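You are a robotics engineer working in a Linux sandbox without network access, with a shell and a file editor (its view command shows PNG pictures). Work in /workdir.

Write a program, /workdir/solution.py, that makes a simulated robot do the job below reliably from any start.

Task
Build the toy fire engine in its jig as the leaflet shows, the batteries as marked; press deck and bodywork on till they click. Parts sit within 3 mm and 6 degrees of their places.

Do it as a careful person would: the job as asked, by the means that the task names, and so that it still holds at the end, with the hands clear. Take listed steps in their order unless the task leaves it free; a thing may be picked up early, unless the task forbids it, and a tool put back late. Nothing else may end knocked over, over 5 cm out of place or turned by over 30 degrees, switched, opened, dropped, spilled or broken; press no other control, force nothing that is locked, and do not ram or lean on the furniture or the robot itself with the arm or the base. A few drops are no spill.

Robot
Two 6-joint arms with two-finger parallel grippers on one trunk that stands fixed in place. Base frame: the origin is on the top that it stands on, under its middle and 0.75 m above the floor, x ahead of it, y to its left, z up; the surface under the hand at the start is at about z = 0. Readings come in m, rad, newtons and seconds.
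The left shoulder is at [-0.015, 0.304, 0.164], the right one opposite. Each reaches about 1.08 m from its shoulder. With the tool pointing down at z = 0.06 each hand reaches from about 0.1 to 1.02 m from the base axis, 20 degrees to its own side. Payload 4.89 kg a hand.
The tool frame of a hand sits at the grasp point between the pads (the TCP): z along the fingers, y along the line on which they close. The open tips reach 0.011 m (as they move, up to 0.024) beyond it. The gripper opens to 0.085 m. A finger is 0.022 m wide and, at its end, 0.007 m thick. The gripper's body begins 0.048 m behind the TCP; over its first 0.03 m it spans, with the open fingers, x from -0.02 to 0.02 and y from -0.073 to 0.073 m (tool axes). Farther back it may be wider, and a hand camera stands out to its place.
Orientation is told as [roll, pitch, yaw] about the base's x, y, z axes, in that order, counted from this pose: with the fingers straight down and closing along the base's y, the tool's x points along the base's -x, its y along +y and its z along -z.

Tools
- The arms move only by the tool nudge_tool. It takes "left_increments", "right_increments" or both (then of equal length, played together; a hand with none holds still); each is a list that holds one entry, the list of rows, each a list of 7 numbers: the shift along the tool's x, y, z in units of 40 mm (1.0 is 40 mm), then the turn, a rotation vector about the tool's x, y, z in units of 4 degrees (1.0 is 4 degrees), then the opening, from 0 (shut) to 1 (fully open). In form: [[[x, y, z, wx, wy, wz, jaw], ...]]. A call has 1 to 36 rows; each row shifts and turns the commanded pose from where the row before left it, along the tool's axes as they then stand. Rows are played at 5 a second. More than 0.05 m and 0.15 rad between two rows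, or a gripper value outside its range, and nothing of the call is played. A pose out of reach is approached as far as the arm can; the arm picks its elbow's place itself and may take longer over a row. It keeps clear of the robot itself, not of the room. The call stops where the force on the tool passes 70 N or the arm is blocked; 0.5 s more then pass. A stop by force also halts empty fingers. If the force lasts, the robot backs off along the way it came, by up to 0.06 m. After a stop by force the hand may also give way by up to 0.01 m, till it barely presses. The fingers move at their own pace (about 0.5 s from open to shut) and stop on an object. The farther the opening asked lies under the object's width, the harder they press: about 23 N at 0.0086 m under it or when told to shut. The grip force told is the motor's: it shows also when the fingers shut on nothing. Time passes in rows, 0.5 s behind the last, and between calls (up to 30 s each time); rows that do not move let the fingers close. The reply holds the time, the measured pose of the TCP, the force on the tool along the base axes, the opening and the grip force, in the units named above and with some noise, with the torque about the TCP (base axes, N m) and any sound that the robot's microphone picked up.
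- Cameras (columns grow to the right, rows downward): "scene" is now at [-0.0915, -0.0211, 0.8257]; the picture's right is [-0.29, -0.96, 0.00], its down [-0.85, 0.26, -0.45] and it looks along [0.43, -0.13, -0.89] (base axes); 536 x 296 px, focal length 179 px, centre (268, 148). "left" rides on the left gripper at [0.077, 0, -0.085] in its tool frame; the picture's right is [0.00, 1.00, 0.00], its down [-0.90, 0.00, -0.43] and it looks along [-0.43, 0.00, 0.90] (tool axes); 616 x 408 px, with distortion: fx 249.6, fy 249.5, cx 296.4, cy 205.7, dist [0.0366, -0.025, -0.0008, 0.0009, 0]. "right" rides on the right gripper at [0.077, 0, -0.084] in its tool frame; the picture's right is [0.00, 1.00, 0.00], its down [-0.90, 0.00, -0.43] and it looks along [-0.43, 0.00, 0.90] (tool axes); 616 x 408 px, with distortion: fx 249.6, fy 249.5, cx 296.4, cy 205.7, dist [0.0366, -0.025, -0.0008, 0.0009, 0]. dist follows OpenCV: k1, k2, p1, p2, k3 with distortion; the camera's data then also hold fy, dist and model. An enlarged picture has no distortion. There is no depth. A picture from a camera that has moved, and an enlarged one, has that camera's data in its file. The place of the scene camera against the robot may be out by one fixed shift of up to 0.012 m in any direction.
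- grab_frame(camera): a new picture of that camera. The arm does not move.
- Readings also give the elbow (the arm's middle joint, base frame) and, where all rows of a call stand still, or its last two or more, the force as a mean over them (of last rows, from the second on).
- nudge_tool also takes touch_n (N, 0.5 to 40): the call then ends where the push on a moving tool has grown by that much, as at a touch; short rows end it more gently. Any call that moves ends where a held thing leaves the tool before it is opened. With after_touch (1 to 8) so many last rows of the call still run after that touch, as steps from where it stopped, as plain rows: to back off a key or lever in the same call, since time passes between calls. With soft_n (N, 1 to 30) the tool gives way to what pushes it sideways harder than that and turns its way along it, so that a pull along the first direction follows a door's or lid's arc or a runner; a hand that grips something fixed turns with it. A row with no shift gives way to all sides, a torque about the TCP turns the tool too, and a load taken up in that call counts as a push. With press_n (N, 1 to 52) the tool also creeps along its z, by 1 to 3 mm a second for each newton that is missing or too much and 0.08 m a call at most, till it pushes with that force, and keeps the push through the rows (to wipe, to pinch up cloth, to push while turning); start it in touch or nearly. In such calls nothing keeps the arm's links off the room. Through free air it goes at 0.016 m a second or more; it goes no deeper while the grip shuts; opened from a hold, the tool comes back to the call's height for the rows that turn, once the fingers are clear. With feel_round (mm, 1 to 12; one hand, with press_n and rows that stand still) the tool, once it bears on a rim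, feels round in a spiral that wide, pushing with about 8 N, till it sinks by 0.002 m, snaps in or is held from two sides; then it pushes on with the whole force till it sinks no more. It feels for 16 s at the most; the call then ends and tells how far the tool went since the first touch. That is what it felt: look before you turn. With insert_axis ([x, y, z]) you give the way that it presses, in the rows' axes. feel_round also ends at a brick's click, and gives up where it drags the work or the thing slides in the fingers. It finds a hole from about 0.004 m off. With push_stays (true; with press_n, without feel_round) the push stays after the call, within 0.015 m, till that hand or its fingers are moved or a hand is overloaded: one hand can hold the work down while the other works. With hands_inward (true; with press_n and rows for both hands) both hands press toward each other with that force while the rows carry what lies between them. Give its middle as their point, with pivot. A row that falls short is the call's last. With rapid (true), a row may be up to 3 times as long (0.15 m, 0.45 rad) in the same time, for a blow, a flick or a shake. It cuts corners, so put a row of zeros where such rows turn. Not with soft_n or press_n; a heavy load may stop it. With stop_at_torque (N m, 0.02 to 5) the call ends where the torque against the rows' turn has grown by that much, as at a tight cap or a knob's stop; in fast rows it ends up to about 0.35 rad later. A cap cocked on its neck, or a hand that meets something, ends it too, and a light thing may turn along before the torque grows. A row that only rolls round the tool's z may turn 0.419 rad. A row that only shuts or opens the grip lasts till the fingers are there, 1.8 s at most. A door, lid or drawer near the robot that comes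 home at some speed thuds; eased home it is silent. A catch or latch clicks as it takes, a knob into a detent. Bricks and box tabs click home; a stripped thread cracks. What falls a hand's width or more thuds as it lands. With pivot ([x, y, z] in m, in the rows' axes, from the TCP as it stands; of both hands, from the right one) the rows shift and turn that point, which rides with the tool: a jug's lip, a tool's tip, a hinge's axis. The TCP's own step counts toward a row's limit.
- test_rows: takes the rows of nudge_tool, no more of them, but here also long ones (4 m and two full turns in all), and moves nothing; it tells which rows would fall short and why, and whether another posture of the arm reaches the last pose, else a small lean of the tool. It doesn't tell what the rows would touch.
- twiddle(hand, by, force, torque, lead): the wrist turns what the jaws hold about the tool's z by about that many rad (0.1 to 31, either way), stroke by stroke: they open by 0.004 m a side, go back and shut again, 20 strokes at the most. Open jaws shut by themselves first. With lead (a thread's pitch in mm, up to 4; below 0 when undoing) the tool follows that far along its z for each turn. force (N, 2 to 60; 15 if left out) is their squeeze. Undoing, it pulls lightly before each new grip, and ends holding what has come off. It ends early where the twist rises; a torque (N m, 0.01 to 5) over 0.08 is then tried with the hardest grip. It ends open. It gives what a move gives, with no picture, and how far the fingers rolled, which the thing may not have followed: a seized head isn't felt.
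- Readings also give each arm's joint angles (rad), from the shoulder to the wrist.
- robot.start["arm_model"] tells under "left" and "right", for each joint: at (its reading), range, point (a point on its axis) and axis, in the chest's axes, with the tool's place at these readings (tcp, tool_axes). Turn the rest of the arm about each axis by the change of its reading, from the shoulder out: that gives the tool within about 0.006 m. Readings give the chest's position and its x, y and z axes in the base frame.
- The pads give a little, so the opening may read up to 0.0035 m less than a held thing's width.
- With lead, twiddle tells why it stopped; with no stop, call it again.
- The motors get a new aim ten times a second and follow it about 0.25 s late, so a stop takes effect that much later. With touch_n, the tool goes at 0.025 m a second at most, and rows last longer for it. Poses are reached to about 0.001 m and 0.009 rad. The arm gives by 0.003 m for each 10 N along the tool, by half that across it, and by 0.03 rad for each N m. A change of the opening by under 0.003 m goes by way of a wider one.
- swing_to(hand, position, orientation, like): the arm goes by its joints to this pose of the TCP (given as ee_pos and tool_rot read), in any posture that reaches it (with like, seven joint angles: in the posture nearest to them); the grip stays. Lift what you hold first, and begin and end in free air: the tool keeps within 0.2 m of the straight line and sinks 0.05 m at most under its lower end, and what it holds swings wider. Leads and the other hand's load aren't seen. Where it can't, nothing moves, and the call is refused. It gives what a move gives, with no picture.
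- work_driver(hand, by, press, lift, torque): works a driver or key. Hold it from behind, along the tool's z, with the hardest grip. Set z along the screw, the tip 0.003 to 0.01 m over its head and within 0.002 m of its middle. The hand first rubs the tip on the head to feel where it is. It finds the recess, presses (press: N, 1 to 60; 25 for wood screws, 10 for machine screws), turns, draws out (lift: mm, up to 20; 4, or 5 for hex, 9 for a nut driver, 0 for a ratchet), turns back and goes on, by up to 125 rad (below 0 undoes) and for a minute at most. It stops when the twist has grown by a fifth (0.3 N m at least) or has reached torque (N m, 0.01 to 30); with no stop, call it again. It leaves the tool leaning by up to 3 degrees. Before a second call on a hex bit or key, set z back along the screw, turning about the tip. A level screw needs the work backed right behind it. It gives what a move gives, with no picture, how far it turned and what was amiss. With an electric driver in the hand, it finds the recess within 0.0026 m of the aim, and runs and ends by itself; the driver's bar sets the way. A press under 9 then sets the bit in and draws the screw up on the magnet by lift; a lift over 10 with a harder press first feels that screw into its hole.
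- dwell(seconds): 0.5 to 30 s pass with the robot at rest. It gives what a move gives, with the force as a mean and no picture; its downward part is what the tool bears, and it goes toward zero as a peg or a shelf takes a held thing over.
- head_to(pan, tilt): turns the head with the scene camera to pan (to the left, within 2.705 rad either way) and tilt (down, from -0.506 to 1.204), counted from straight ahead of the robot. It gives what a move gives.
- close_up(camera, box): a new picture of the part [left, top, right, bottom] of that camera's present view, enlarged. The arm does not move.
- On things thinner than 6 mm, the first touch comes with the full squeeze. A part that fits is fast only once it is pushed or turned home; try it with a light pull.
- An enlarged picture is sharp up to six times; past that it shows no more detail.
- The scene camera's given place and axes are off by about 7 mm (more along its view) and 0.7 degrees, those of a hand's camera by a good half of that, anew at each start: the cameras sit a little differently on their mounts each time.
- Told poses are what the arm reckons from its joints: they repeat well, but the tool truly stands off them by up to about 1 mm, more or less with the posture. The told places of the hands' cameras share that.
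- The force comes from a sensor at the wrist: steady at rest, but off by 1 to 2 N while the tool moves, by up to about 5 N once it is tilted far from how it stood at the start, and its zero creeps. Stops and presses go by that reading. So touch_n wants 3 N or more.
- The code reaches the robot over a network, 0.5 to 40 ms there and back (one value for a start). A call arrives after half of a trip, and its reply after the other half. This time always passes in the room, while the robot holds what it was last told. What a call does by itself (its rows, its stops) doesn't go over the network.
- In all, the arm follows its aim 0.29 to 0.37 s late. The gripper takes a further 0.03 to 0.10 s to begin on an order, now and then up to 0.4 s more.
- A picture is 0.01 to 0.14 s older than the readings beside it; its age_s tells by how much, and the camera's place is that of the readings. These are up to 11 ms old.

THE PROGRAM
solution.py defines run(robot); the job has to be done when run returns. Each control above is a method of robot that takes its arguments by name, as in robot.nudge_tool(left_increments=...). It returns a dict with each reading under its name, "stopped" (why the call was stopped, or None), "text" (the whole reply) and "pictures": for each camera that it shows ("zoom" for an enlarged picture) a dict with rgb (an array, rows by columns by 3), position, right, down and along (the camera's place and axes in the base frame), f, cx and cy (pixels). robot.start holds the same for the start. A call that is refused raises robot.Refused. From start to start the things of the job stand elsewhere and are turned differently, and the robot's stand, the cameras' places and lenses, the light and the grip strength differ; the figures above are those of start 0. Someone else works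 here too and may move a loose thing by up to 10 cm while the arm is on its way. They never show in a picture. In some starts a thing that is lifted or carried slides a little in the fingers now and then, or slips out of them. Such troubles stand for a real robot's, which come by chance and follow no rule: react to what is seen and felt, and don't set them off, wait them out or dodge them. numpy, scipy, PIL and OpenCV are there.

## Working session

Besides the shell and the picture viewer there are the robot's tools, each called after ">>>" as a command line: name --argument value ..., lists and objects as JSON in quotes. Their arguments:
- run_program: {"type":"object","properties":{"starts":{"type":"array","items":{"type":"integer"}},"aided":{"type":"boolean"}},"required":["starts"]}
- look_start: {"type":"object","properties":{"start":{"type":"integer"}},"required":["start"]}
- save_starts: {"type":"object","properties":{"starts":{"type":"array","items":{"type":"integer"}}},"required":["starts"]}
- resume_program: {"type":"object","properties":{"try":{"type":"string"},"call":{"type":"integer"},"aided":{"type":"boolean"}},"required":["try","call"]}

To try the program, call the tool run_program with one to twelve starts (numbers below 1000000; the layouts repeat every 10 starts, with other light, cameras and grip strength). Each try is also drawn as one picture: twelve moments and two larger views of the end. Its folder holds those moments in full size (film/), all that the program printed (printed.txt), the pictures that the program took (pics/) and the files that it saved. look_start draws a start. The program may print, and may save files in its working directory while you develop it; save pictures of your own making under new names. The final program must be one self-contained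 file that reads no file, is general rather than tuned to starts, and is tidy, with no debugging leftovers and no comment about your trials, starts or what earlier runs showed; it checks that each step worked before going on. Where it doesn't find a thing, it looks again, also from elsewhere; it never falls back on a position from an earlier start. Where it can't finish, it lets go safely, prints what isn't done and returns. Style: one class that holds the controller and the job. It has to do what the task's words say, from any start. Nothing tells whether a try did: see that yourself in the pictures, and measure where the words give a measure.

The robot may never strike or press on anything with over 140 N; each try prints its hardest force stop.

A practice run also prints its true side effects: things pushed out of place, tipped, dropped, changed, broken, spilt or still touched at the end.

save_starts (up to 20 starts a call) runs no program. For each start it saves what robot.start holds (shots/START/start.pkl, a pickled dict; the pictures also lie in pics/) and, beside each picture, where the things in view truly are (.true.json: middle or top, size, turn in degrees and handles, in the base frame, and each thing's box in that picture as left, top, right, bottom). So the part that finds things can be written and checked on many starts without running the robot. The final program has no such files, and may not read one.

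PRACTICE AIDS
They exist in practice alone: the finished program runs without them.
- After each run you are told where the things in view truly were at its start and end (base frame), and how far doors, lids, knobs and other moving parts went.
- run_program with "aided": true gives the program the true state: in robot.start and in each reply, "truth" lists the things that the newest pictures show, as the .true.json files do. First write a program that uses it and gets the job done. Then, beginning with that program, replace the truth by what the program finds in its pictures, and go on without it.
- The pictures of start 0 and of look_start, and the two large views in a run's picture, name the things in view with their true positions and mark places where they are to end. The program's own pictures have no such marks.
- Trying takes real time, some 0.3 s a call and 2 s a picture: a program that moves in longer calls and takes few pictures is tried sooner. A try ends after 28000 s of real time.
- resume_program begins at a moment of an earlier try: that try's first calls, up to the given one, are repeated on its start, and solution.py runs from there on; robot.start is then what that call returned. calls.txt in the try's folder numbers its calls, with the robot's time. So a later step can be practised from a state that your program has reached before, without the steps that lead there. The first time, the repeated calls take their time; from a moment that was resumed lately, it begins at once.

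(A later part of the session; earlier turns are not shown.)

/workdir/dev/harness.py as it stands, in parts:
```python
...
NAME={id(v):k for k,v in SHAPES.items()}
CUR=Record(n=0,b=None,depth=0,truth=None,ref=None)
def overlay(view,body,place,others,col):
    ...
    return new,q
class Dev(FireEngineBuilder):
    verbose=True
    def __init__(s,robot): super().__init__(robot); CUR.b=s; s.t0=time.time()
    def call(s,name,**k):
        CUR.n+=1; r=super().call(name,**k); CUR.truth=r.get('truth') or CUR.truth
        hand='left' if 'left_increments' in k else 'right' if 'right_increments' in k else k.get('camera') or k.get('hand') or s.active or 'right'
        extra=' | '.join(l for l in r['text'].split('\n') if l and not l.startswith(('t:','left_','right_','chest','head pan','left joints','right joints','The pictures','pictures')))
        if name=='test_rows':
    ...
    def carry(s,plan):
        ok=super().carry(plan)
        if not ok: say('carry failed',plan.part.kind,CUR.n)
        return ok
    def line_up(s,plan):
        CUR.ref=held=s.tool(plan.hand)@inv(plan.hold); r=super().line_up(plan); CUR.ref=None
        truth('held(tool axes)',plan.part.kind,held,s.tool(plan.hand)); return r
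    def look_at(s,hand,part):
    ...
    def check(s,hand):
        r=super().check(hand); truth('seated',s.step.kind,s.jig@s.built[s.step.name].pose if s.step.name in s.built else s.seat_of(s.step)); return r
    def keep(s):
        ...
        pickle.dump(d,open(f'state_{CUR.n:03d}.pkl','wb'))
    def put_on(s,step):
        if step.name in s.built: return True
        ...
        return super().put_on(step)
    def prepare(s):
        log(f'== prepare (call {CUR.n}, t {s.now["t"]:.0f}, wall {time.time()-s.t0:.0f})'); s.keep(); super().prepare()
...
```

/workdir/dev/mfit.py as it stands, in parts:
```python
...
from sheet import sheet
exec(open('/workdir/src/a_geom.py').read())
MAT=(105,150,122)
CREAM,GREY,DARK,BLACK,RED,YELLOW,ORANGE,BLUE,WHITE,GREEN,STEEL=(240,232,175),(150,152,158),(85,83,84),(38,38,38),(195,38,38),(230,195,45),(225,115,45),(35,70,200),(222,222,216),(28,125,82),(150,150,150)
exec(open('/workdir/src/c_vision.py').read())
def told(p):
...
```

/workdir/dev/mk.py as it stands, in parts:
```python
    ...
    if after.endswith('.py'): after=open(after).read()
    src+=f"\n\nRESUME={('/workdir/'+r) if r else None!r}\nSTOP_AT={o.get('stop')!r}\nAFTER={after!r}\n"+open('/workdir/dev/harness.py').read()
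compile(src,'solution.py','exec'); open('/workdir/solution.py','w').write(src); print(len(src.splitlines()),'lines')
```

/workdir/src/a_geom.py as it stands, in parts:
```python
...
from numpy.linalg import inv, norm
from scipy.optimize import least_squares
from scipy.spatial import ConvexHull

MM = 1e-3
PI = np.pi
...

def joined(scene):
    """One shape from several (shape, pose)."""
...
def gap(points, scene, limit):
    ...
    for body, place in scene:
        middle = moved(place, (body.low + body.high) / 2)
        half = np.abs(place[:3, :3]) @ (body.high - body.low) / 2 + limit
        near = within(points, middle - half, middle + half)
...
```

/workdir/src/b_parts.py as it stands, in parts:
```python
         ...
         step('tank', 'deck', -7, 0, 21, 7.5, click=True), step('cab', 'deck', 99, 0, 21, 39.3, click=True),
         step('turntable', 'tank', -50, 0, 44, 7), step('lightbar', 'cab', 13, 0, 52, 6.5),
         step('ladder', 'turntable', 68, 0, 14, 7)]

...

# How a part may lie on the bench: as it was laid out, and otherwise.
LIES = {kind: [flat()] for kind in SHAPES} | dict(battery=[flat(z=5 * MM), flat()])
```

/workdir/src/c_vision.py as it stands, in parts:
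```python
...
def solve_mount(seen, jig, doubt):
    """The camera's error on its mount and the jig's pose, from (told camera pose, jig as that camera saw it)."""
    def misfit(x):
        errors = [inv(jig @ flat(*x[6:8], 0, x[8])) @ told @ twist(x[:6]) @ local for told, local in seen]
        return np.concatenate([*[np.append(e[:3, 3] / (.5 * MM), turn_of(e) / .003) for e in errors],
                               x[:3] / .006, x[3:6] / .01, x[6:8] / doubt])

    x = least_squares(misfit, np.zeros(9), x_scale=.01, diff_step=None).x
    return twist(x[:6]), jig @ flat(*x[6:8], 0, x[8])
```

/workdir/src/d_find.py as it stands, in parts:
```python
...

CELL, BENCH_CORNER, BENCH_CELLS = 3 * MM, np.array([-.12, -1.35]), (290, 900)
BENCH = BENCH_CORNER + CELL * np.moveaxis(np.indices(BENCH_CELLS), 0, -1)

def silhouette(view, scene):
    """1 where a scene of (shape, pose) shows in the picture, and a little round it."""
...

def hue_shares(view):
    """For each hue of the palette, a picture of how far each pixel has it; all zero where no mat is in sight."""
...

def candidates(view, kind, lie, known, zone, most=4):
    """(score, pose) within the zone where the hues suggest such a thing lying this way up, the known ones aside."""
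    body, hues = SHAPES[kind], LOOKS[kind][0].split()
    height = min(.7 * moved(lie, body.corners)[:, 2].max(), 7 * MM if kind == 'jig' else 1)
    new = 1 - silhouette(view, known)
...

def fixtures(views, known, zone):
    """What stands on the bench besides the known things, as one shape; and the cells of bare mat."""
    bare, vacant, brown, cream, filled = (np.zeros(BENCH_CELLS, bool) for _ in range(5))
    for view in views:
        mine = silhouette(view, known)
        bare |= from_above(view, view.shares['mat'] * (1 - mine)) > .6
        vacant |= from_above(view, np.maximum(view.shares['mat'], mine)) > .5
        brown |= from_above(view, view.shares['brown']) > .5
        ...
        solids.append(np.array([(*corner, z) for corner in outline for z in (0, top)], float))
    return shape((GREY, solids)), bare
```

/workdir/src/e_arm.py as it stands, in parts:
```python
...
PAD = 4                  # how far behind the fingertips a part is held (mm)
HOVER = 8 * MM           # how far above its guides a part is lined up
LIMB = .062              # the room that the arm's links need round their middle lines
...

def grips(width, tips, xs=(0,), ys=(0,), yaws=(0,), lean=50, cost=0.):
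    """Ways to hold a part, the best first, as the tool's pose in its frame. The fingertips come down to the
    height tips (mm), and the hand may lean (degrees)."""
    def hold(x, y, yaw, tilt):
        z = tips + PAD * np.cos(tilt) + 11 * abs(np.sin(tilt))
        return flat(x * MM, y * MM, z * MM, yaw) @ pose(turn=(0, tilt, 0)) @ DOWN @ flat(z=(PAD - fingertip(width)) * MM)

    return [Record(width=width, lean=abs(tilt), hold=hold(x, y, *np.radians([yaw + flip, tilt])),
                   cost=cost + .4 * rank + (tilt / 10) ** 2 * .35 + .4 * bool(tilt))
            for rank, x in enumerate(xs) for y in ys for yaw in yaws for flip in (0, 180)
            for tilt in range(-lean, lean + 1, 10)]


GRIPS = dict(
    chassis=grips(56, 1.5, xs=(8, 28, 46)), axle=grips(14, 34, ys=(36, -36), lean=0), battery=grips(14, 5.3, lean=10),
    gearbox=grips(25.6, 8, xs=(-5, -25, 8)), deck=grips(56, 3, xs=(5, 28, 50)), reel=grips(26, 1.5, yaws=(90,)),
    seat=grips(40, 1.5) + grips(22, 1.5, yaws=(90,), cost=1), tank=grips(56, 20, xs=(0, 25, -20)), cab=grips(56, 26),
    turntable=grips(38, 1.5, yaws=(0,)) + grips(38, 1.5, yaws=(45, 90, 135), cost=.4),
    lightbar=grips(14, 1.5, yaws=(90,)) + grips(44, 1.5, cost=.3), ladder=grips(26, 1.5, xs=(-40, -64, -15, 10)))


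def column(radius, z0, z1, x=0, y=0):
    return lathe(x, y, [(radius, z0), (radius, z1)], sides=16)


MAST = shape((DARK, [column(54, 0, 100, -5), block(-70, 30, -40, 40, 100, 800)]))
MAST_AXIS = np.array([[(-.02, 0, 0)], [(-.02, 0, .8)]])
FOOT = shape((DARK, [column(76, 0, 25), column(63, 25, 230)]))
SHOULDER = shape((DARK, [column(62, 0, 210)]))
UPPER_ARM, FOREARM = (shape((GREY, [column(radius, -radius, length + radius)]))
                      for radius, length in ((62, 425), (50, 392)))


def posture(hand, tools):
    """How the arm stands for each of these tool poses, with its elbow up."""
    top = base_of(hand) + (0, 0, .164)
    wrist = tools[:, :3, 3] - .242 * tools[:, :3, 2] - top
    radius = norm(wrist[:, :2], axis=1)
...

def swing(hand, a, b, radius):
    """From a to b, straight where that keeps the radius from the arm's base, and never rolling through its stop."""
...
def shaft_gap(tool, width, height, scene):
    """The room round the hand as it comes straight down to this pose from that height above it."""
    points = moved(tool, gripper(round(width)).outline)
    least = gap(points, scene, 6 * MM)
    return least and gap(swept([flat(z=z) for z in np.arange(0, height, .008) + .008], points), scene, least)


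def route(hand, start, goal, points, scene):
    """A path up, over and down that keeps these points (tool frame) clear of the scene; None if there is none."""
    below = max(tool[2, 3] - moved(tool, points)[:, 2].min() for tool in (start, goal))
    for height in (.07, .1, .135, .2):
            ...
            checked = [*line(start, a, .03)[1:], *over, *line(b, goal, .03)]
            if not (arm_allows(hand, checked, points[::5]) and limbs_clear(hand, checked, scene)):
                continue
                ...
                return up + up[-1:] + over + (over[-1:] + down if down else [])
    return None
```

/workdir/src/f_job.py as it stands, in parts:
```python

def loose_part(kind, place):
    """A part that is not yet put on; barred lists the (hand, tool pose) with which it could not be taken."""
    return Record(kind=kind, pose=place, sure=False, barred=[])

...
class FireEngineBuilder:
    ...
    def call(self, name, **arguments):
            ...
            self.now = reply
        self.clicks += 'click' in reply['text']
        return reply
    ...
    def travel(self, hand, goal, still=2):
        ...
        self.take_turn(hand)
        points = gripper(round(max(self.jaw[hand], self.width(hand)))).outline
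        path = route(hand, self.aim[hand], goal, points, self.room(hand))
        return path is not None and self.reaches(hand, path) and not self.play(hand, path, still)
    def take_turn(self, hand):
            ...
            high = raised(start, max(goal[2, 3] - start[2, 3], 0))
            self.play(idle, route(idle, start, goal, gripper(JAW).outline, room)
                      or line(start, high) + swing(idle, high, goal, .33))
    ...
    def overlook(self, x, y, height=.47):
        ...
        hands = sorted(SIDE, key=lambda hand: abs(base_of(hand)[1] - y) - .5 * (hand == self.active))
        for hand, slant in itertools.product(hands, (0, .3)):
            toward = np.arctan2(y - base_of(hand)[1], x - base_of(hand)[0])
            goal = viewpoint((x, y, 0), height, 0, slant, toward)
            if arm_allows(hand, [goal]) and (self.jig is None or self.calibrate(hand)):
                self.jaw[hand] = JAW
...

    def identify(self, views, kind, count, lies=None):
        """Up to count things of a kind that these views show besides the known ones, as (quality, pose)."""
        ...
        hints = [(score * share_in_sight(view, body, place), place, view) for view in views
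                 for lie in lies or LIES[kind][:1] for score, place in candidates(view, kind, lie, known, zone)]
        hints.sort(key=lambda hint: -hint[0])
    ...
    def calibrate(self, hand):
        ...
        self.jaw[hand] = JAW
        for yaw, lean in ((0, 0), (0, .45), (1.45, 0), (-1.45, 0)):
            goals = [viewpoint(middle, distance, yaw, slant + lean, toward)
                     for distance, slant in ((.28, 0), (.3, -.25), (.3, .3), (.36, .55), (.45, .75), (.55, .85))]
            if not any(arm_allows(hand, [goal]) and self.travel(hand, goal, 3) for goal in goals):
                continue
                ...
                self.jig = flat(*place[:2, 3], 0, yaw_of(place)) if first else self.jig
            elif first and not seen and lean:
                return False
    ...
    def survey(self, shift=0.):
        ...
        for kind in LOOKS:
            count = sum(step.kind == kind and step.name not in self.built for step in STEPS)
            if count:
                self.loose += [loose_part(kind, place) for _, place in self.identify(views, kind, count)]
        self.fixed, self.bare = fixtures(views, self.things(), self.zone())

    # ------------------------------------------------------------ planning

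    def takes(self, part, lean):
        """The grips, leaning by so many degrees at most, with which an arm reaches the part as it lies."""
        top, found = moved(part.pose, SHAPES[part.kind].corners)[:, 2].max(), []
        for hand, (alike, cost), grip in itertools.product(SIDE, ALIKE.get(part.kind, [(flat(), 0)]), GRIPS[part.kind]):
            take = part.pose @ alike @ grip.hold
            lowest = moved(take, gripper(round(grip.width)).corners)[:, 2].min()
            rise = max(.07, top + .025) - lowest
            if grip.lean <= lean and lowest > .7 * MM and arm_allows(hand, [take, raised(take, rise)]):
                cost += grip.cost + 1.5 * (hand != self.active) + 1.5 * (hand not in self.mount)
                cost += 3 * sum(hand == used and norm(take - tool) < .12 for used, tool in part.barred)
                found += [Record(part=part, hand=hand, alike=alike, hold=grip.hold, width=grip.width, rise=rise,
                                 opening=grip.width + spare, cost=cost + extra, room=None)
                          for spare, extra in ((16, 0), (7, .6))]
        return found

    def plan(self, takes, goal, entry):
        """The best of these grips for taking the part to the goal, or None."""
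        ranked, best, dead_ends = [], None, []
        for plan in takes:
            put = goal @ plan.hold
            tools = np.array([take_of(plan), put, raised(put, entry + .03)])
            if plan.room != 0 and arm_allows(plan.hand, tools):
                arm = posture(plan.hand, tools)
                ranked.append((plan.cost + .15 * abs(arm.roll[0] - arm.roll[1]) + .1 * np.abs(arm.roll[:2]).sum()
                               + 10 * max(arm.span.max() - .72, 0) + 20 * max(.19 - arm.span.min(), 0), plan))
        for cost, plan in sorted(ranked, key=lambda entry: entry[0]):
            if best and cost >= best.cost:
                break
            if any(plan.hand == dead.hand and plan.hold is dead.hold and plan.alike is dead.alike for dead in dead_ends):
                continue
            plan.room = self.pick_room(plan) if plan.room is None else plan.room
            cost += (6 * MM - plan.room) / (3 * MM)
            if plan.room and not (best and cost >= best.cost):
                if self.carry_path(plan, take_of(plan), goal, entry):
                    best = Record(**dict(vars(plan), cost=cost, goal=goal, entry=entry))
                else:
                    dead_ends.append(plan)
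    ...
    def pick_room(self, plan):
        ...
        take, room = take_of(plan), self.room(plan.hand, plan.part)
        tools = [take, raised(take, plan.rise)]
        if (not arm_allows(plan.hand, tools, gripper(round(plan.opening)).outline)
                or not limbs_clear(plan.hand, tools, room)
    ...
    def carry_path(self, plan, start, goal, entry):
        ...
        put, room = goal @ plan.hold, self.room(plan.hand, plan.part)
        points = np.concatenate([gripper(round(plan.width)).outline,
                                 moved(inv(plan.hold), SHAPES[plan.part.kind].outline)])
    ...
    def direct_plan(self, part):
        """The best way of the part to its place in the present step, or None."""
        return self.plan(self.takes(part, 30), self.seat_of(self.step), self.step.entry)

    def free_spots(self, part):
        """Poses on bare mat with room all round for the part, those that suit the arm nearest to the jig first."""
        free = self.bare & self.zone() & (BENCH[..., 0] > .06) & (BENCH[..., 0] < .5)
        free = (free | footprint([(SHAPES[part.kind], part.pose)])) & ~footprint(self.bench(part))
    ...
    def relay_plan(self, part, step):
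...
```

```bash
cd /workdir && python - <<'E'
def sub(f,a,b):
    s=open(f).read(); assert s.count(a)==1,(f,a,s.count(a)); open(f,'w').write(s.replace(a,b))
def cut(f,a,b,new):
    s=open(f).read(); i=s.index(a); j=s.index(b,i+1) if b else len(s); open(f,'w').write(s[:i]+new+s[j:])
f='src/a_geom.py'
sub(f,'from scipy.optimize','from scipy.ndimage import map_coordinates\nfrom scipy.optimize')
sub(f,'import ConvexHull\n','import ConvexHull\nfrom scipy.spatial.transform import Rotation\n')
sub(f,'''def joined(scene):''','''def middle_of(body, place):
    return moved(place, (body.low + body.high) / 2)


def joined(scene):''')
sub(f,"        middle = moved(place, (body.low + body.high) / 2)\n","        middle = middle_of(body, place)\n")
f='src/b_parts.py'
sub(f,"step('turntable', 'tank', -50, 0, 44, 7), step('lightbar', 'cab', 13, 0, 52, 6.5),\n         step('ladder', 'turntable', 68, 0, 14, 7)]",
 "step('turntable', 'tank', -50, 0, 44, 7, click=True), step('lightbar', 'cab', 13, 0, 52, 6.5, click=True),\n         step('ladder', 'turntable', 68, 0, 14, 7, click=True)]")
cut(f,'# How a part may lie',None,'''# The ways up in which a part may come to lie: upright, on its back, on its sides and on its ends.
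WAYS_UP = [pose(turn=PI / 2 * np.array(quarters))
           for quarters in ((0, 0, 0), (2, 0, 0), (1, 0, 0), (-1, 0, 0), (0, 1, 0), (0, -1, 0))]


def tidied(kind, place):
    """The pose with a rolling part's top turned up, and with a part that lies flat on the mat set exactly so."""
    body = SHAPES[kind]
    middle = pose(middle_of(body, flat()))
    if kind in ('axle', 'battery'):
        axis = np.eye(3)[int(kind == 'axle')]
        up = place[2, :3]
        place = place @ middle @ pose(turn=axis * np.arctan2(np.cross((0, 0, 1), up) @ axis, up[2])) @ inv(middle)
    up = max(WAYS_UP, key=lambda way: way[2, :3] @ place[2, :3])[2, :3]
    level = place @ middle @ pose(turn=np.cross(up, place[2, :3])) @ inv(middle)
    level = shifted(level, (0, 0, -moved(level, body.corners)[:, 2].min()))
    return level if misplaced(body, place, level) < 2.5 * MM else place


def misplaced(body, a, b):
    """How far the corners of a thing at one pose lie from those at another, at the most."""
    return norm(moved(a, body.corners) - moved(b, body.corners), axis=1).max()
''')
f='src/c_vision.py'
cut(f,'    def misfit(x):','    x = least_squares','''    def misfit(x):
        errors = [inv(jig @ flat(*x[6:8], 0, x[8])) @ told @ twist(x[:6]) @ local for told, local in seen]
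        return np.concatenate([*[np.append(e[:3, 3] / (.5 * MM), turn_of(e) / (.015, .002, .001)) for e in errors],
                               x[:3] / .005, x[3:6] / .004, x[6:] / doubt])

''')
sub(f,"x_scale=.01, diff_step=None","x_scale=.01")
f='src/d_find.py'
cut(f,'def silhouette(','def hue_shares','''def silhouette(view, scene, colours=None):
    """1 where a scene of (shape, pose) shows in the picture, or shows these colours, and a little round it."""
    mask = np.zeros(view.size[::-1], np.uint8)
    solids = [(moved(place, np.concatenate([solid.corners, solid.edges.mean(1)])), solid.colour)
              for body, place in scene for solid in body.solids]
    for points, colour in sorted(solids, key=lambda solid: solid[0][:, 2].max()):
        points = points[moved(inv(view.camera), points)[:, 2] > .02]
        if len(points) > 2:
            cv2.fillConvexPoly(mask, cv2.convexHull(np.round(project(view, points)).astype(np.int32)),
                               int(colours is None or colour in colours))
    return cv2.dilate(mask, np.ones((5, 5)))


''')
sub(f,'''def candidates(view, kind, lie, known, zone, most=4):
    """(score, pose) within the zone where the hues suggest such a thing lying this way up, the known ones aside."""
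    body, hues = SHAPES[kind], LOOKS[kind][0].split()
''','''def candidates(view, kind, known, zone, most=4):
    """(score, pose) within the zone where the hues suggest such a thing as it was laid out, the known ones aside."""
    body, hues, lie = SHAPES[kind], LOOKS[kind][0].split(), flat(z=REST * (kind == 'battery'))
''')
sub(f,'''CELL, BENCH_CORNER''','''TWINS = [(DARK, BLACK, CLOTH), (GREY, WHITE, STEEL, HOSE, CREAM)]       # colours that show the same hues
REST = 5 * MM       # how high the batteries lie in their rest

CELL, BENCH_CORNER''')
sub(f,'''def fixtures(''','''def hue_volume(views, kind, known, zone):
    """For each cell over the bench, from 1 where all views show the kind's hue there and nothing known accounts
    for it, to -1 where all show another."""
    hues, colour, _ = LOOKS[kind]
    twins, votes = next((group for group in TWINS if colour in group), [colour]), []
    for view in views:
        own, seen = sum(view.shares[hue] for hue in hues.split()), sum(view.shares.values())
        votes.append(np.dstack([own * (2 - silhouette(view, known, twins)) - seen, seen]))
    layers = (sum(from_above(view, vote, height) for view, vote in zip(views, votes))
              for height in np.arange(50) * CELL)
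    return np.array([np.where(zone, layer[..., 0] / np.maximum(layer[..., 1], 2), -1) for layer in layers])


def locate(views, kind, known, zone, swarm=600):
    """(score, pose) at which a thing of this kind, any way up and at any height, fills what shows its hue."""
    body, volume, rng = SHAPES[kind], hue_volume(views, kind, known, zone), np.random.default_rng(0)
    corner, length = np.append(BENCH_CORNER, 0), (body.high - body.low).max()
    seeds = np.argwhere(volume > .5)[:, [1, 2, 0]] * CELL + corner
    points = np.concatenate([.9 * along_edges(solid.edges, 4 * MM) + .1 * solid.corners.mean(0)
                             for solid in body.solids if solid.colour == LOOKS[kind][1]])
    points = rng.choice(points, 150)
    middle, found = points.mean(0), []
    for way in [flat(), *WAYS_UP[:4 if length > .1 else 6]] if len(seeds) else ():
        places = rng.choice(seeds, swarm)
        turns = Rotation.from_rotvec(np.outer(rng.uniform(-PI, PI, swarm), (0, 0, 1))) * Rotation.from_matrix(way[:3, :3])
        for size in np.geomspace(1, .04, 16):
            turns = Rotation.from_rotvec(rng.normal(size=(swarm, 3)) * size * (.2, .2, .3)) * turns
            places = places + rng.normal(size=(swarm, 3)) * size * length * (.15, .15, .05)
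            cells = ((points - middle) @ turns.as_matrix().transpose(0, 2, 1) + places[:, None] - corner) / CELL
            score = map_coordinates(volume, (cells + (0, 0, .5)).T[[2, 0, 1]], order=1, cval=-1).mean(0)
            best = np.repeat(np.argsort(-score)[:swarm // 10], 10)
            places, turns = places[best], turns[best]
        found.append((score.max(), pose(places[0], turns[0].as_rotvec()) @ pose(-middle)))
    return found


def settle(views, kind, place, others, pixels):
    """The pose near place, in all its six freedoms, that fits the views best, and how well."""
    body = SHAPES[kind]
    turn = min(.012 / (body.high - body.low).max(), .3)
    return fit(views, body, place, (8 * MM, 8 * MM, 8 * MM, .2, turn, turn), others, pose(middle_of(body, flat())),
               pixels)


def turned_round(kind, place):
    """The pose with the thing turned about its middle in each of the ways that its outline might be mistaken."""
    middle, ways = pose(middle_of(SHAPES[kind], flat())), LOOKS[kind][2]
    ways = ways if ways < 3 or kind == 'turntable' else 4
    return [place @ middle @ flat(yaw=2 * PI * way / ways) @ inv(middle) for way in range(ways)]


def fixtures(''')
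f='src/e_arm.py'
sub(f,'HOVER = 8 * MM ','HOVER = 12 * MM')
sub(f,'''def swing(''','''def backed(tool, height):
    """The pose so much higher, reached in the plane of the pads."""
    way = (0, 0, 1) - tool[:3, 1] * tool[2, 1]
    return shifted(tool, way * height / way[2])


def swing(''')
sub(f,"swept([flat(z=z) for z in np.arange(0, height, .008) + .008], points), scene, least)","swept([backed(tool, z + .008) for z in np.arange(0, height, .008)], points), scene, least)")
sub(f,'''    points = moved(tool, gripper(round(width)).outline)
    least = gap(points, scene, 6 * MM)''','''    points = gripper(round(width)).outline
    least = gap(moved(tool, points), scene, 6 * MM)''')
sub(f,'''def route(hand, start, goal, points, scene):
    """A path up, over and down that keeps these points (tool frame) clear of the scene; None if there is none."""
''','''def route(hand, start, goal, scene, width, load=None):
    """A path up, over and down that keeps the hand and its load clear of the scene; None if there is none."""
    points = np.concatenate([gripper(round(width)).outline, *([] if load is None else [load])])
''')
sub(f,"arm_allows(hand, checked, points[::5])","arm_allows(hand, checked, width, load)")
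cut(f,'def grips(','def column','''def grips(width, tips, xs=(0,), ys=(0,), yaws=(0,), lean=50, cost=0.):
    """Ways to hold a part, the best first, as the tool's pose in its frame. The fingertips come down to the
    height tips (mm), and the hand may lean (degrees)."""
    def hold(x, y, yaw, tilt):
        z = tips + PAD * np.cos(tilt) + 11 * abs(np.sin(tilt))
        return (flat(x * MM, y * MM, z * MM, yaw) @ pose(turn=(0, tilt, 0)) @ DOWN
                @ flat(z=(PAD - fingertip(width)) * MM))

    return [Record(width=width, lean=abs(tilt), hold=hold(x, y, *np.radians([yaw + flip, tilt])),
                   cost=cost + .4 * rank + (tilt / 10) ** 2 * .35 + .4 * bool(tilt))
            for rank, x in enumerate(xs) for y in ys for yaw in yaws for flip in (0, 180)
            for tilt in range(-lean, lean + 1, 10)]


# The grips with which a part can be put on.
GRIPS = dict(
    chassis=grips(56, 1.5, xs=(8, 28, -32, 46, -55)), deck=grips(56, 3, xs=(5, 28, 50)),
    axle=grips(14, 34, ys=(36, -36), lean=0), battery=grips(14, 5.3, lean=10), gearbox=grips(25.6, 8, xs=(-5, -25, 8)),
    reel=grips(26, 1.5, yaws=(90,)), seat=grips(40, 1.5) + grips(22, 1.5, yaws=(90,), cost=1),
    tank=grips(56, 20, xs=(0, 25, -20)), cab=grips(56, 26),
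    turntable=grips(38, 1.5) + grips(38, 1.5, yaws=(45, 90, 135), cost=.4),
    lightbar=grips(14, 1.5, yaws=(90,)) + grips(44, 1.5, cost=.3), ladder=grips(26, 1.5, xs=(-40, -64, -15, 10)))

# Further grips, for moving a part that lies awkwardly to a better spot.
SPARE_GRIPS = dict(
    chassis=grips(56, 2.5, xs=(-80, 80, -112, 112), cost=2), deck=grips(56, 9, xs=(0, -40, 75, -75, 112, -112), cost=1),
    axle=grips(14, 29, ys=(36, -36), lean=0, cost=1) + grips(43.4, 15, ys=(36, -36), yaws=(90,), cost=2),
    battery=grips(14, 3.5, xs=(0, 14, -14), cost=1) + grips(50, 3.5, yaws=(90,), cost=2),
    gearbox=grips(25.6, 12, xs=(-5, -45), cost=1) + grips(19.6, 12, xs=(42,), cost=2),
    reel=grips(26, 7, yaws=(90,), cost=1), seat=grips(40, 6, xs=(0, -6), cost=1),
    tank=grips(56, 30, xs=(0, 50, -50), cost=1), cab=grips(56, 38, cost=1) + grips(62, 26, yaws=(90,), cost=1),
    turntable=grips(38, 6, yaws=(0, 45, 90, 135), cost=1),
    lightbar=grips(44, 5, xs=(0, 6, -6), cost=1) + grips(14, 5, ys=(0, 14, -14), yaws=(90,), cost=1),
    ladder=grips(26, 5, xs=(-15, -64, 35, 66), cost=1))


''')
f='src/f_job.py'
sub(f,"'click' in reply['text']","'snap' in reply.get('heard', '')")
sub(f,'''        points = gripper(round(max(self.jaw[hand], self.width(hand)))).outline
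        path = route(hand, self.aim[hand], goal, points, self.room(hand))''','''        path = route(hand, self.aim[hand], goal, self.room(hand), max(self.jaw[hand], self.width(hand)))''')
sub(f,"route(idle, start, goal, gripper(JAW).outline, room)","route(idle, start, goal, room, JAW)")
sub(f,"itertools.product(hands, (0, .3))","itertools.product(hands, (0, .3, -.3, -.6))")
sub(f,"if arm_allows(hand, [goal]) and (self.jig","if arm_allows(hand, [goal], JAW) and (self.jig")
sub(f,"def identify(self, views, kind, count, lies=None):","def identify(self, views, kind, count):")
sub(f,"for lie in lies or LIES[kind][:1] for score, place in candidates(view, kind, lie, known, zone)]","for score, place in candidates(view, kind, known, zone)]")
sub(f,'''        for yaw, lean in ((0, 0), (0, .45), (1.45, 0), (-1.45, 0)):
            goals = [viewpoint(middle, distance, yaw, slant + lean, toward)
''','''        for index, (yaw, shift, lean) in enumerate(((0, .1, 0), (0, -.1, 0), (0, 0, .45), (1.45, 0, 0), (-1.45, 0, 0))):
            goals = [viewpoint(middle + (0, shift, 0), distance, yaw, slant + lean, toward)
''')
sub(f,"if not any(arm_allows(hand, [goal]) and self.travel(hand, goal, 3) for goal in goals):","if not any(arm_allows(hand, [goal], JAW) and self.travel(hand, goal, 3) for goal in goals):")
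sub(f,"elif first and not seen and lean:","elif first and not seen and index:")
sub(f,'''        self.fixed, self.bare = fixtures(views, self.things(), self.zone())
''','''        self.fixed, self.bare = fixtures(views, self.things(), self.zone())
        for kind in LOOKS:
            if any(self.search_for(kind, views) for _ in range(self.missing(kind))):
                self.fixed, self.bare = fixtures(views, self.things(), self.zone())

    def missing(self, kind):
        return (sum(step.kind == kind and step.name not in self.built for step in STEPS)
                - sum(part.kind == kind for part in self.loose))

    def look_round(self, hand, points, count):
        """Up to count close-ups of these points, each from another side."""
        middle, yaw, views, sides = points.mean(0), yaw_of(self.aim[hand]), [], []
        self.jaw[hand] = JAW
        for turn, height, (x, y) in itertools.product((0, PI / 2, -PI / 2, PI), (.1, .17),
                                                      ((-.02, .07), (-.02, -.07), (-.09, 0), (.03, 0))):
            goal = flat(*middle, yaw + turn) @ DOWN @ pose((x, y, -height))
            eye = (goal @ CAMERA)[:2, 3]
            if (len(views) < count and all(norm(eye - side) > .08 for side in sides)
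                    and arm_allows(hand, [goal], JAW + 20) and self.travel(hand, goal)):
                sides.append(eye)
                views.append(self.close_up(hand, points, 25 * MM))
        return views

    def search_for(self, kind, views, hints=()):
        """Finds a part however it lies, roughly in these views and then from close by; tells whether it did."""
        body, known = SHAPES[kind], self.things()
        guesses = locate(views, kind, known, self.zone()) + [(0, hint) for hint in hints]
        fits = [(score, *settle(views, kind, turned, known, (4, 2, 1))) for score, place in guesses if score > -.1
                for turned in turned_round(kind, place)]
        ranked = [place for _, place, _ in sorted(fits, key=lambda entry: -entry[0] - 2 * entry[2])]
        for _ in range(2):
            spots = [middle_of(body, place) for place in ranked]
            near = [norm(spot - spots[0]) < .03 for spot in spots]
            hands = sorted(SIDE, key=lambda hand: hand != self.active) if ranked else []
            close = next((views for hand in hands if self.calibrate(hand)
                          for views in [self.look_round(hand, moved(ranked[0], body.corners), 3)] if len(views) > 1), [])
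            fits = [settle(close, kind, place, known, (2, 1, .5))
                    for place in list(itertools.compress(ranked, near))[:10]]
            place, quality = max(fits, key=lambda found: found[1] + .02 * found[0][2, 2], default=(None, 0))
            if quality > .3:
                self.loose.append(loose_part(kind, tidied(kind, place), sure=True))
                return True
            ranked = [place for place, tried in zip(ranked, near) if not tried]
        return False
''')
sub(f,'''            count = sum(step.kind == kind and step.name not in self.built for step in STEPS)
            if count:
                self.loose += [loose_part(kind, place) for _, place in self.identify(views, kind, count)]''','''            if self.missing(kind) > 0:
                self.loose += [loose_part(kind, place) for _, place in self.identify(views, kind, self.missing(kind))]''')
sub(f,"def loose_part(kind, place):","def loose_part(kind, place, sure=False):")
sub(f,"sure=False, barred=[])","sure=sure, barred=[])")
cut(f,'    def takes(','    def plan(','''    def takes(self, part, grips):
        """Those of the grips with which an arm reaches the part as it lies."""
        top, found = moved(part.pose, SHAPES[part.kind].corners)[:, 2].max(), []
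        for (alike, extra), grip in itertools.product(ALIKE.get(part.kind, [(flat(), 0)]), grips):
            take = part.pose @ alike @ grip.hold
            lowest = moved(take, gripper(round(grip.width)).corners)[:, 2].min()
            rise = max(.07, top + .025) - lowest
            for hand in SIDE if lowest > .7 * MM and take[2, 2] < -.55 and abs(take[2, 1]) < .6 else ():
                cost = grip.cost + extra + 3 * (1 + take[2, 2]) + 1.5 * (hand != self.active) + 1.5 * (hand not in self.mount)
                misses = [norm(take - tool) for used, tool in part.barred if used == hand]
                if min(misses, default=1) > .02 and arm_allows(hand, [take, backed(take, rise)]):
                    cost += 3 * sum(miss < .25 for miss in misses)
                    found += [Record(part=part, hand=hand, alike=alike, hold=grip.hold, width=grip.width, rise=rise,
                                     opening=grip.width + spare, cost=cost + tight, room=None)
                              for spare, tight in ((16, 0), (7, .6))]
        return found

''')
sub(f,'''        tools = [take, raised(take, plan.rise)]
        if (not arm_allows(plan.hand, tools, gripper(round(plan.opening)).outline)''','''        tools = [take, backed(take, plan.rise)]
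        if (not arm_allows(plan.hand, tools, plan.opening)''')
cut(f,"        points = np.concatenate([gripper(round(plan.width)).outline,","        return None","""        load = moved(inv(plan.hold), SHAPES[plan.part.kind].outline)
        if (arm_allows(plan.hand, [start, put], plan.width + RELEASE, load) and limbs_clear(plan.hand, [put], room)
                and shaft_gap(put, plan.width + RELEASE, entry + .03, room) > .4 * MM):
            return route(plan.hand, start, raised(put, entry + HOVER), room, plan.width, load)
""")
sub(f,"self.plan(self.takes(part, 30), self.seat_of(self.step), self.step.entry)","self.plan(self.takes(part, [grip for grip in GRIPS[part.kind] if grip.lean <= 30]),\n                         self.seat_of(self.step), self.step.entry)")
sub(f,"takes = self.takes(part, 50)","takes = self.takes(part, GRIPS[part.kind] + SPARE_GRIPS[part.kind])")
sub(f,'''        free = self.bare & self.zone() & (BENCH[..., 0] > .06) & (BENCH[..., 0] < .5)
        free = (free | footprint([(SHAPES[part.kind], part.pose)])) & ~footprint(self.bench(part))
''','''        free = self.bare & self.zone() & (BENCH[..., 0] > .06) & (BENCH[..., 0] < .5) & ~footprint(self.bench(part))
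''')
f='src/d_find.py'
sub(f,'''        bare |= from_above(view, view.shares['mat'] * (1 - mine)) > .6
''','')
sub(f,"bare, vacant, brown, cream, filled = (np.zeros(BENCH_CELLS, bool) for _ in range(5))","vacant, brown, cream, filled = (np.zeros(BENCH_CELLS, bool) for _ in range(4))")
sub(f,"return shape((GREY, solids)), bare","return shape((GREY, solids)), cv2.morphologyEx(vacant.astype(np.uint8), cv2.MORPH_CLOSE, np.ones((4, 4))) > 0")
sub(f,"and the cells of bare mat.","and the cells with nothing but mat or\n    known things on them.")
f='src/g_do.py'
cut(f,'    def find_again(','    def holds','''    def find_again(self, part, hints=()):
        """Looks for a part round where it was, and then all over the bench."""
        self.loose = [rest for rest in self.loose if rest is not part]
        x, y = part.pose[:2, 3]
        views = [view for dx, dy in ((0, -.13), (.1, 0), (0, .13)) for view in self.overlook(x + dx, y + dy, .36)]
        if len(views) < 2 or not self.search_for(part.kind, views, hints):
            self.survey()

''')
sub(f,"self.travel(hand, raised(expected, plan.rise))","self.travel(hand, backed(expected, plan.rise))")
sub(f,"line(self.aim[hand], raised(take, plan.rise - .01)) + [raised(take, top + .01 - tips)]","line(self.aim[hand], backed(take, plan.rise - .01))\n        above += line(above[-1], backed(take, top + .01 - tips))")
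sub(f,"self.move(hand, raised(self.aim[hand], plan.rise))","self.move(hand, backed(self.aim[hand], plan.rise))")
sub(f,"self.move(plan.hand, raised(self.aim[plan.hand], height), still=1)","self.move(plan.hand, backed(self.aim[plan.hand], height), still=1)")
sub(f,'''        plan.part.pose = flat(*self.tool(plan.hand)[:2, 3])
        self.find_again(plan.part)
        return False
''','''        self.lost(plan)
        return False

    def lost(self, plan):
        """Looks for a part that has left the hand."""
        plan.part.pose = self.tool(plan.hand) @ inv(plan.hold)
        self.let_go(plan, .02)
        self.find_again(plan.part, [plan.goal])
''')
cut(f,'    def line_up(','    def read_marks','''    def line_up(self, plan):
        """Measures the held part and the engine in one picture; gives the tool's pose at which the part sits."""
        hand, body, engine = plan.hand, SHAPES[plan.part.kind], self.assembly()
        held = self.tool(hand) @ inv(plan.hold)
        view = self.close_up(hand, np.concatenate([moved(at, body.corners) for at in (held, plan.goal)]), 25 * MM)
        pads = flat(*moved(plan.hold, (0, 0, (fingertip(plan.width) - PAD) * MM)), yaw_of(plan.hold))
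        _, as_taken = fit([view], body, held, (.5 * MM, .3 * MM, .3 * MM, 0, .01, .003), engine, pads)
        slid, quality = fit([view], body, search(view, body, held, (0, 0, 9 * MM, 0, .12, 0), engine, pads),
                            (.7 * MM, .3 * MM, 4 * MM, 0, .08, .003), engine, pads)
        if quality > as_taken + .03 and misplaced(body, held, slid) > 2 * MM:
            held, plan.hold = slid, inv(slid) @ self.tool(hand)
        return self.seat_of(self.step, self.engine_in(view, [(body, held)])) @ plan.hold

    def set_in(self, plan):
        """Lowers the held part into its place, trying a little aside where it stands on a guide; tells whether it
        went in. If not, it is held above its place."""
        hand, step, clicks = plan.hand, self.step, self.clicks
        for x, y in np.array([(0, 0), (0, 0), (1, 0), (-1, 0), (0, 1), (0, -1)]) * 1.3 * MM:
            put = self.line_up(plan) @ flat(x, y)
            self.move(hand, raised(put, step.entry + 3 * MM), still=1)
            for force in (5, 10):
                self.move(hand, raised(put, -3 * MM), touch_n=force, step=.002)
                self.note('down', put)
                height = self.tool(hand)[2, 3] - put[2, 3]
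                if self.clicks > clicks or not self.holds(plan) or (height < 2 * MM and not step.click):
                    return True
            if height < 2.5 * MM:
                return True
            self.move(hand, raised(put, step.entry + HOVER), still=2)
        return False

    def note(self, what, put):
        pass

    def press(self, hand):
        """Presses the step's part home with the shut fingertips; tells whether it clicked."""
        seat, body, clicks = self.seat_of(self.step), SHAPES[self.step.kind], self.clicks
        spots = [(grip.cost + norm(seat @ grip.hold - self.aim[hand]), seat @ grip.hold)
                 for grip in grips(0, body.high[2] / MM + 8, [body.boxes[0, :, 0].mean() / MM], yaws=(0, 90), lean=30)]
        for _, spot in sorted(spots, key=lambda entry: entry[0]):
            if arm_allows(hand, [spot], 0) and self.travel(hand, raised(spot, .03), 0):
                self.set_jaw(hand, 0)
                self.move(hand, spot)
                for force in (10, 25):
                    if self.clicks == clicks:
                        self.move(hand, raised(spot, -.035), touch_n=force, step=.002)
                self.move(hand, raised(spot, .03), still=1)
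                break
        return self.clicks > clicks

    def check(self, hand):
        """Measures from two sides how the step's part sits; gives its pose, or None where it is not in its place."""
        step, body, seat = self.step, SHAPES[self.step.kind], self.seat_of(self.step)
        self.built[step.name] = Record(kind=step.kind, pose=inv(self.jig) @ seat)
        views = self.look_round(hand, moved(seat, body.corners), 2)
        del self.built[step.name]
        for view in views:
            view.camera = self.jig @ inv(self.engine_in(view, [(body, seat)])) @ view.camera
        place, quality = fit(views, body, seat, (3 * MM, 3 * MM, 3 * MM, .05, .05, .05), self.assembly())
        if quality < .27 or misplaced(body, place, seat) > 3.5 * MM:
            return None
        return between(seat, flat(*place[:2, 3], seat[2, 3], yaw_of(place)), .7)

    def finish(self, hand, clicked):
        """Makes sure that the step's part is home, and counts it as put on; tells whether it is."""
        place = self.seat_of(self.step) if clicked else self.check(hand)
        if place is not None and self.step.click and not clicked:
            place = self.seat_of(self.step) if self.press(hand) else self.check(hand)
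        if place is not None:
            self.built[self.step.name] = Record(kind=self.step.kind, pose=inv(self.jig) @ place)
        return place is not None

''')
cut(f,'    def relay(','    def prepare','''    def set_down(self, plan):
        """Sets the held part down at its goal on the mat."""
        self.move(plan.hand, raised(plan.goal @ plan.hold, -6 * MM), touch_n=4, step=.002)
        self.let_go(plan, plan.rise)
        plan.part.pose, plan.part.barred = plan.goal, []

    def put_back(self, plan):
        """Takes the held part from above the engine to a free spot, to be gripped anew."""
        for spot in self.free_spots(plan.part)[:300:5]:
            if self.carry_path(plan, self.aim[plan.hand], spot, 0):
                plan.goal, plan.entry = spot, 0
                break
        if self.carry(plan):
            self.set_down(plan)

    def relay(self, part, step):
        """Moves a part to a spot from which it can be put on; tells whether there was a way to try."""
        plan = self.relay_plan(part, step)
        if plan and self.pick(plan) and self.carry(plan):
            self.set_down(plan)
        return plan is not None

''')
cut(f,'    def put_on(','    def build','''    def fit_in(self, plan):
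        """One try to take a part to its place; tells whether it is home."""
        if not (self.pick(plan) and self.carry(plan)):
            return False
        clicks = self.clicks
        if not self.set_in(plan):
            self.put_back(plan)
            return False
        self.let_go(plan, plan.entry + .035)
        plan.part.pose = plan.goal
        return self.take_over(plan.part, self.clicks > clicks)

    def take_over(self, part, clicked=False):
        """Counts a part that lies at its place as put on; where it is not home, it is measured anew."""
        self.loose = [rest for rest in self.loose if rest is not part]
        if self.finish(self.active, clicked):
            return True
        self.find_again(part, [part.pose, raised(part.pose, self.step.entry)])
        return False

    def put_on(self, step):
        self.step, body = step, SHAPES[step.kind]
        if step.kind == 'battery' and not self.plus_forward and not self.read_marks(self.active):
            return False
        for _ in range(10):
            parts = [part for part in self.loose if part.kind == step.kind]
            home = [part for part in parts for alike, _ in ALIKE.get(step.kind, [(flat(), 0)])
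                    if misplaced(body, part.pose @ alike, self.seat_of(step)) < 3.5 * MM]
            plans = [] if home else [plan for plan in map(self.direct_plan, parts) if plan]
            if home or plans:
                if self.take_over(home[0]) if home else self.fit_in(min(plans, key=lambda plan: plan.cost)):
                    return True
            elif not any(self.relay(part, step) for part in parts):
                self.survey()
        return False

''')
E
python - <<'E'
s=open('/workdir/dev/harness.py').read()
s=s.replace("""        r=super().check(hand); truth('seated',s.step.kind,s.jig@s.built[s.step.name].pose if s.step.name in s.built else s.seat_of(s.step)); return r""",
"""        r=super().check(hand); truth('seated',s.step.kind,s.seat_of(s.step) if r is None else r)
        if r is None: say('check failed',s.step.name,CUR.n)
        return r
    def search_for(s,kind,views,hints=()):
        n=CUR.n; pickle.dump((kind,views,hints,s.things(),s.zone()),open(f'search_{n:03d}.pkl','wb')); t0=time.time()
        CUR.depth+=1; ok=super().search_for(kind,views,hints); CUR.depth-=1
        p=s.loose[-1].pose if ok else None; T=[t for t in CUR.truth or [] if TN.get(t['name'])==kind]
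        if ok:
            c=middle_of(SHAPES[kind],p); t=min(T,key=lambda t:norm(t['centre']-c)) if T else None
            say('found',kind,n,ptxt(p),'up',r1(p[2,:3],2),*(('err',r1((t['centre']-c)/MM,0),'yaw',t['yaw'],'tilt',t['tilt']) if t else ()))
            for v in CUR.close: overlay(v,SHAPES[kind],p,s.things(s.loose[-1]),(255,0,255))
        else: say('NOT found',kind,n,[(t['centre'],t['tilt']) for t in T])
        return ok
    def look_round(s,*a): CUR.close=super().look_round(*a); return CUR.close
    def survey(s,*a): say('survey',CUR.n) if s.loose or len(s.built)>1 else 0; super().survey(*a)
    def play(s,hand,path,still=0,**k):
        if CUR.drop:
            CUR.drop=False; n=int(RNG.integers(2,len(path)+1)); tilt=pose(turn=RNG.normal(size=3)*(.04,.08,.04)*(n<len(path)-3))
            head=path[:n-1]+[path[n-1]@tilt]; head=line(s.aim[hand],head[0],.05,.14)+[q for a,c in zip(head,head[1:]) for q in line(a,c,.05,.14)]
            tail=[q@tilt for q in (path[n:n+2]+[path[min(n+1,len(path)-1)]]*3)[:3]]; rows=s.rows(hand,head+tail)
            for r in rows[-4:]: r[6]=min(1,(s.width(hand)+8)/JAW)
            for i in range(0,len(rows),36): s.call('nudge_tool',**{hand+'_increments':[rows[i:i+36]]})
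            s.aim[hand]=s.tool(hand); say(f'DROP {s.step.name} {n}/{len(path)} call {CUR.n}'); return 'dropped'
        return super().play(hand,path,still,**k)""")
s=s.replace("truth=None,ref=None)","truth=None,ref=None,drop=False,close=[]); RNG=np.random.default_rng()")
s=s.replace("""        ok=super().carry(plan)
        if not ok: say('carry failed',plan.part.kind,CUR.n)""","""        key=(s.step.name,len(s.built)); CUR.drop=RNG.random()<DROP and key not in DROPPED; mine=CUR.drop
        if mine: DROPPED.add(key)
        ok=super().carry(plan); CUR.drop=False
        if not ok and not mine: say('carry failed',plan.part.kind,CUR.n,str(s.last_stop)[:40])""")
s=s.replace("class Dev(FireEngineBuilder):\n    verbose=True","DROPPED=set()\nclass Dev(FireEngineBuilder):\n    verbose=True; last_stop=None")
s=s.replace("CUR.truth=r.get('truth') or CUR.truth","CUR.truth=r.get('truth') or CUR.truth; s.last_stop=r.get('stopped') or s.last_stop")
s=s.replace("'The pictures','pictures')","'The pictures','pictures','stops so far')")
s=s.replace("""        CUR.ref=held=s.tool(plan.hand)@inv(plan.hold); r=super().line_up(plan); CUR.ref=None
""","""        CUR.ref=held=s.tool(plan.hand)@inv(plan.hold); old=plan.hold; r=super().line_up(plan); CUR.ref=None
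        if plan.hold is not old: d=old@inv(plan.hold); say('slid',s.step.name,CUR.n,r1(d[:3,3]/MM),r1(np.degrees(turn_of(d))))
""")
s=s.replace("truth('held(tool axes)',plan.part.kind,held,s.tool(plan.hand))","truth('held',plan.part.kind,held,flat(yaw=yaw_of(plan.hold@np.eye(4))+yaw_of(held)))")
open('/workdir/dev/harness.py','w').write(s)
s=open('/workdir/dev/mk.py').read()
s=s.replace("STOP_AT={o.get('stop')!r}","STOP_AT={o.get('stop')!r}\\nDROP={o.get('drop',0)}")
open('/workdir/dev/mk.py','w').write(s)
E
grep -n "heard" /workdir/runs/011_start2/calls.txt | head -3; python - <<'E'
import pickle,glob
for f in sorted(glob.glob('/workdir/runs/011_start2/pic_*.pkl'))[-3:]:
    print([k for k in pickle.load(open(f,'rb'))['now'] if not k.startswith(('left','right'))])
E
python dev/mk.py dev; export OMP_NUM_THREADS=1 OPENBLAS_NUM_THREADS=1; (python dev/s4.py 0 1 2 3 4 > dev/o1.txt 2>&1 & python dev/s4.py 5 6 7 8 9 > dev/o2.txt 2>&1; wait); cat dev/o1.txt dev/o2.txt
```

```text
['stopped', 'text', 't', 'chest position', 'chest axes', 'head pan, tilt', 'truth']
['stopped', 'text', 't', 'chest position', 'chest axes', 'head pan, tilt', 'truth']
['stopped', 'text', 't', 'chest position', 'chest axes', 'head pan, tilt', 'truth']
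1557 lines
Traceback (most recent call last):
  File "/workdir/dev/s4.py", line 3, in <module>
    t0=time.time(); r=simulate(world(L)); print(L,'%.0fs'%(time.time()-t0),*r,flush=True)
                               ~~~~~^^^
  File "<string>", line 4, in world
  File "/workdir/dev/_all.py", line 880, in __init__
    self.aim = {hand: self.tool(hand) for hand in SIDE}     # the pose asked for
                      ~~~~~~~~~^^^^^^
  File "/workdir/dev/_all.py", line 904, in tool
    roll, pitch, yaw = self.now[hand + '_tool_rot']
                       ~~~~~~~~^^^^^^^^^^^^^^^^^^^^
KeyError: 'left_tool_rot'
Traceback (most recent call last):
  File "/workdir/dev/s4.py", line 3, in <module>
    t0=time.time(); r=simulate(world(L)); print(L,'%.0fs'%(time.time()-t0),*r,flush=True)
                               ~~~~~^^^
  File "<string>", line 4, in world
  File "/workdir/dev/_all.py", line 880, in __init__
    self.aim = {hand: self.tool(hand) for hand in SIDE}     # the pose asked for
                      ~~~~~~~~~^^^^^^
  File "/workdir/dev/_all.py", line 904, in tool
    roll, pitch, yaw = self.now[hand + '_tool_rot']
                       ~~~~~~~~^^^^^^^^^^^^^^^^^^^^
KeyError: 'left_tool_rot'Traceback (most recent call last):
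  File "<stdin>", line 70, in <module>
  File "<stdin>", line 2, in sub
AssertionError: ('src/d_find.py', 'CELL, BENCH_CORNER', 2)
```

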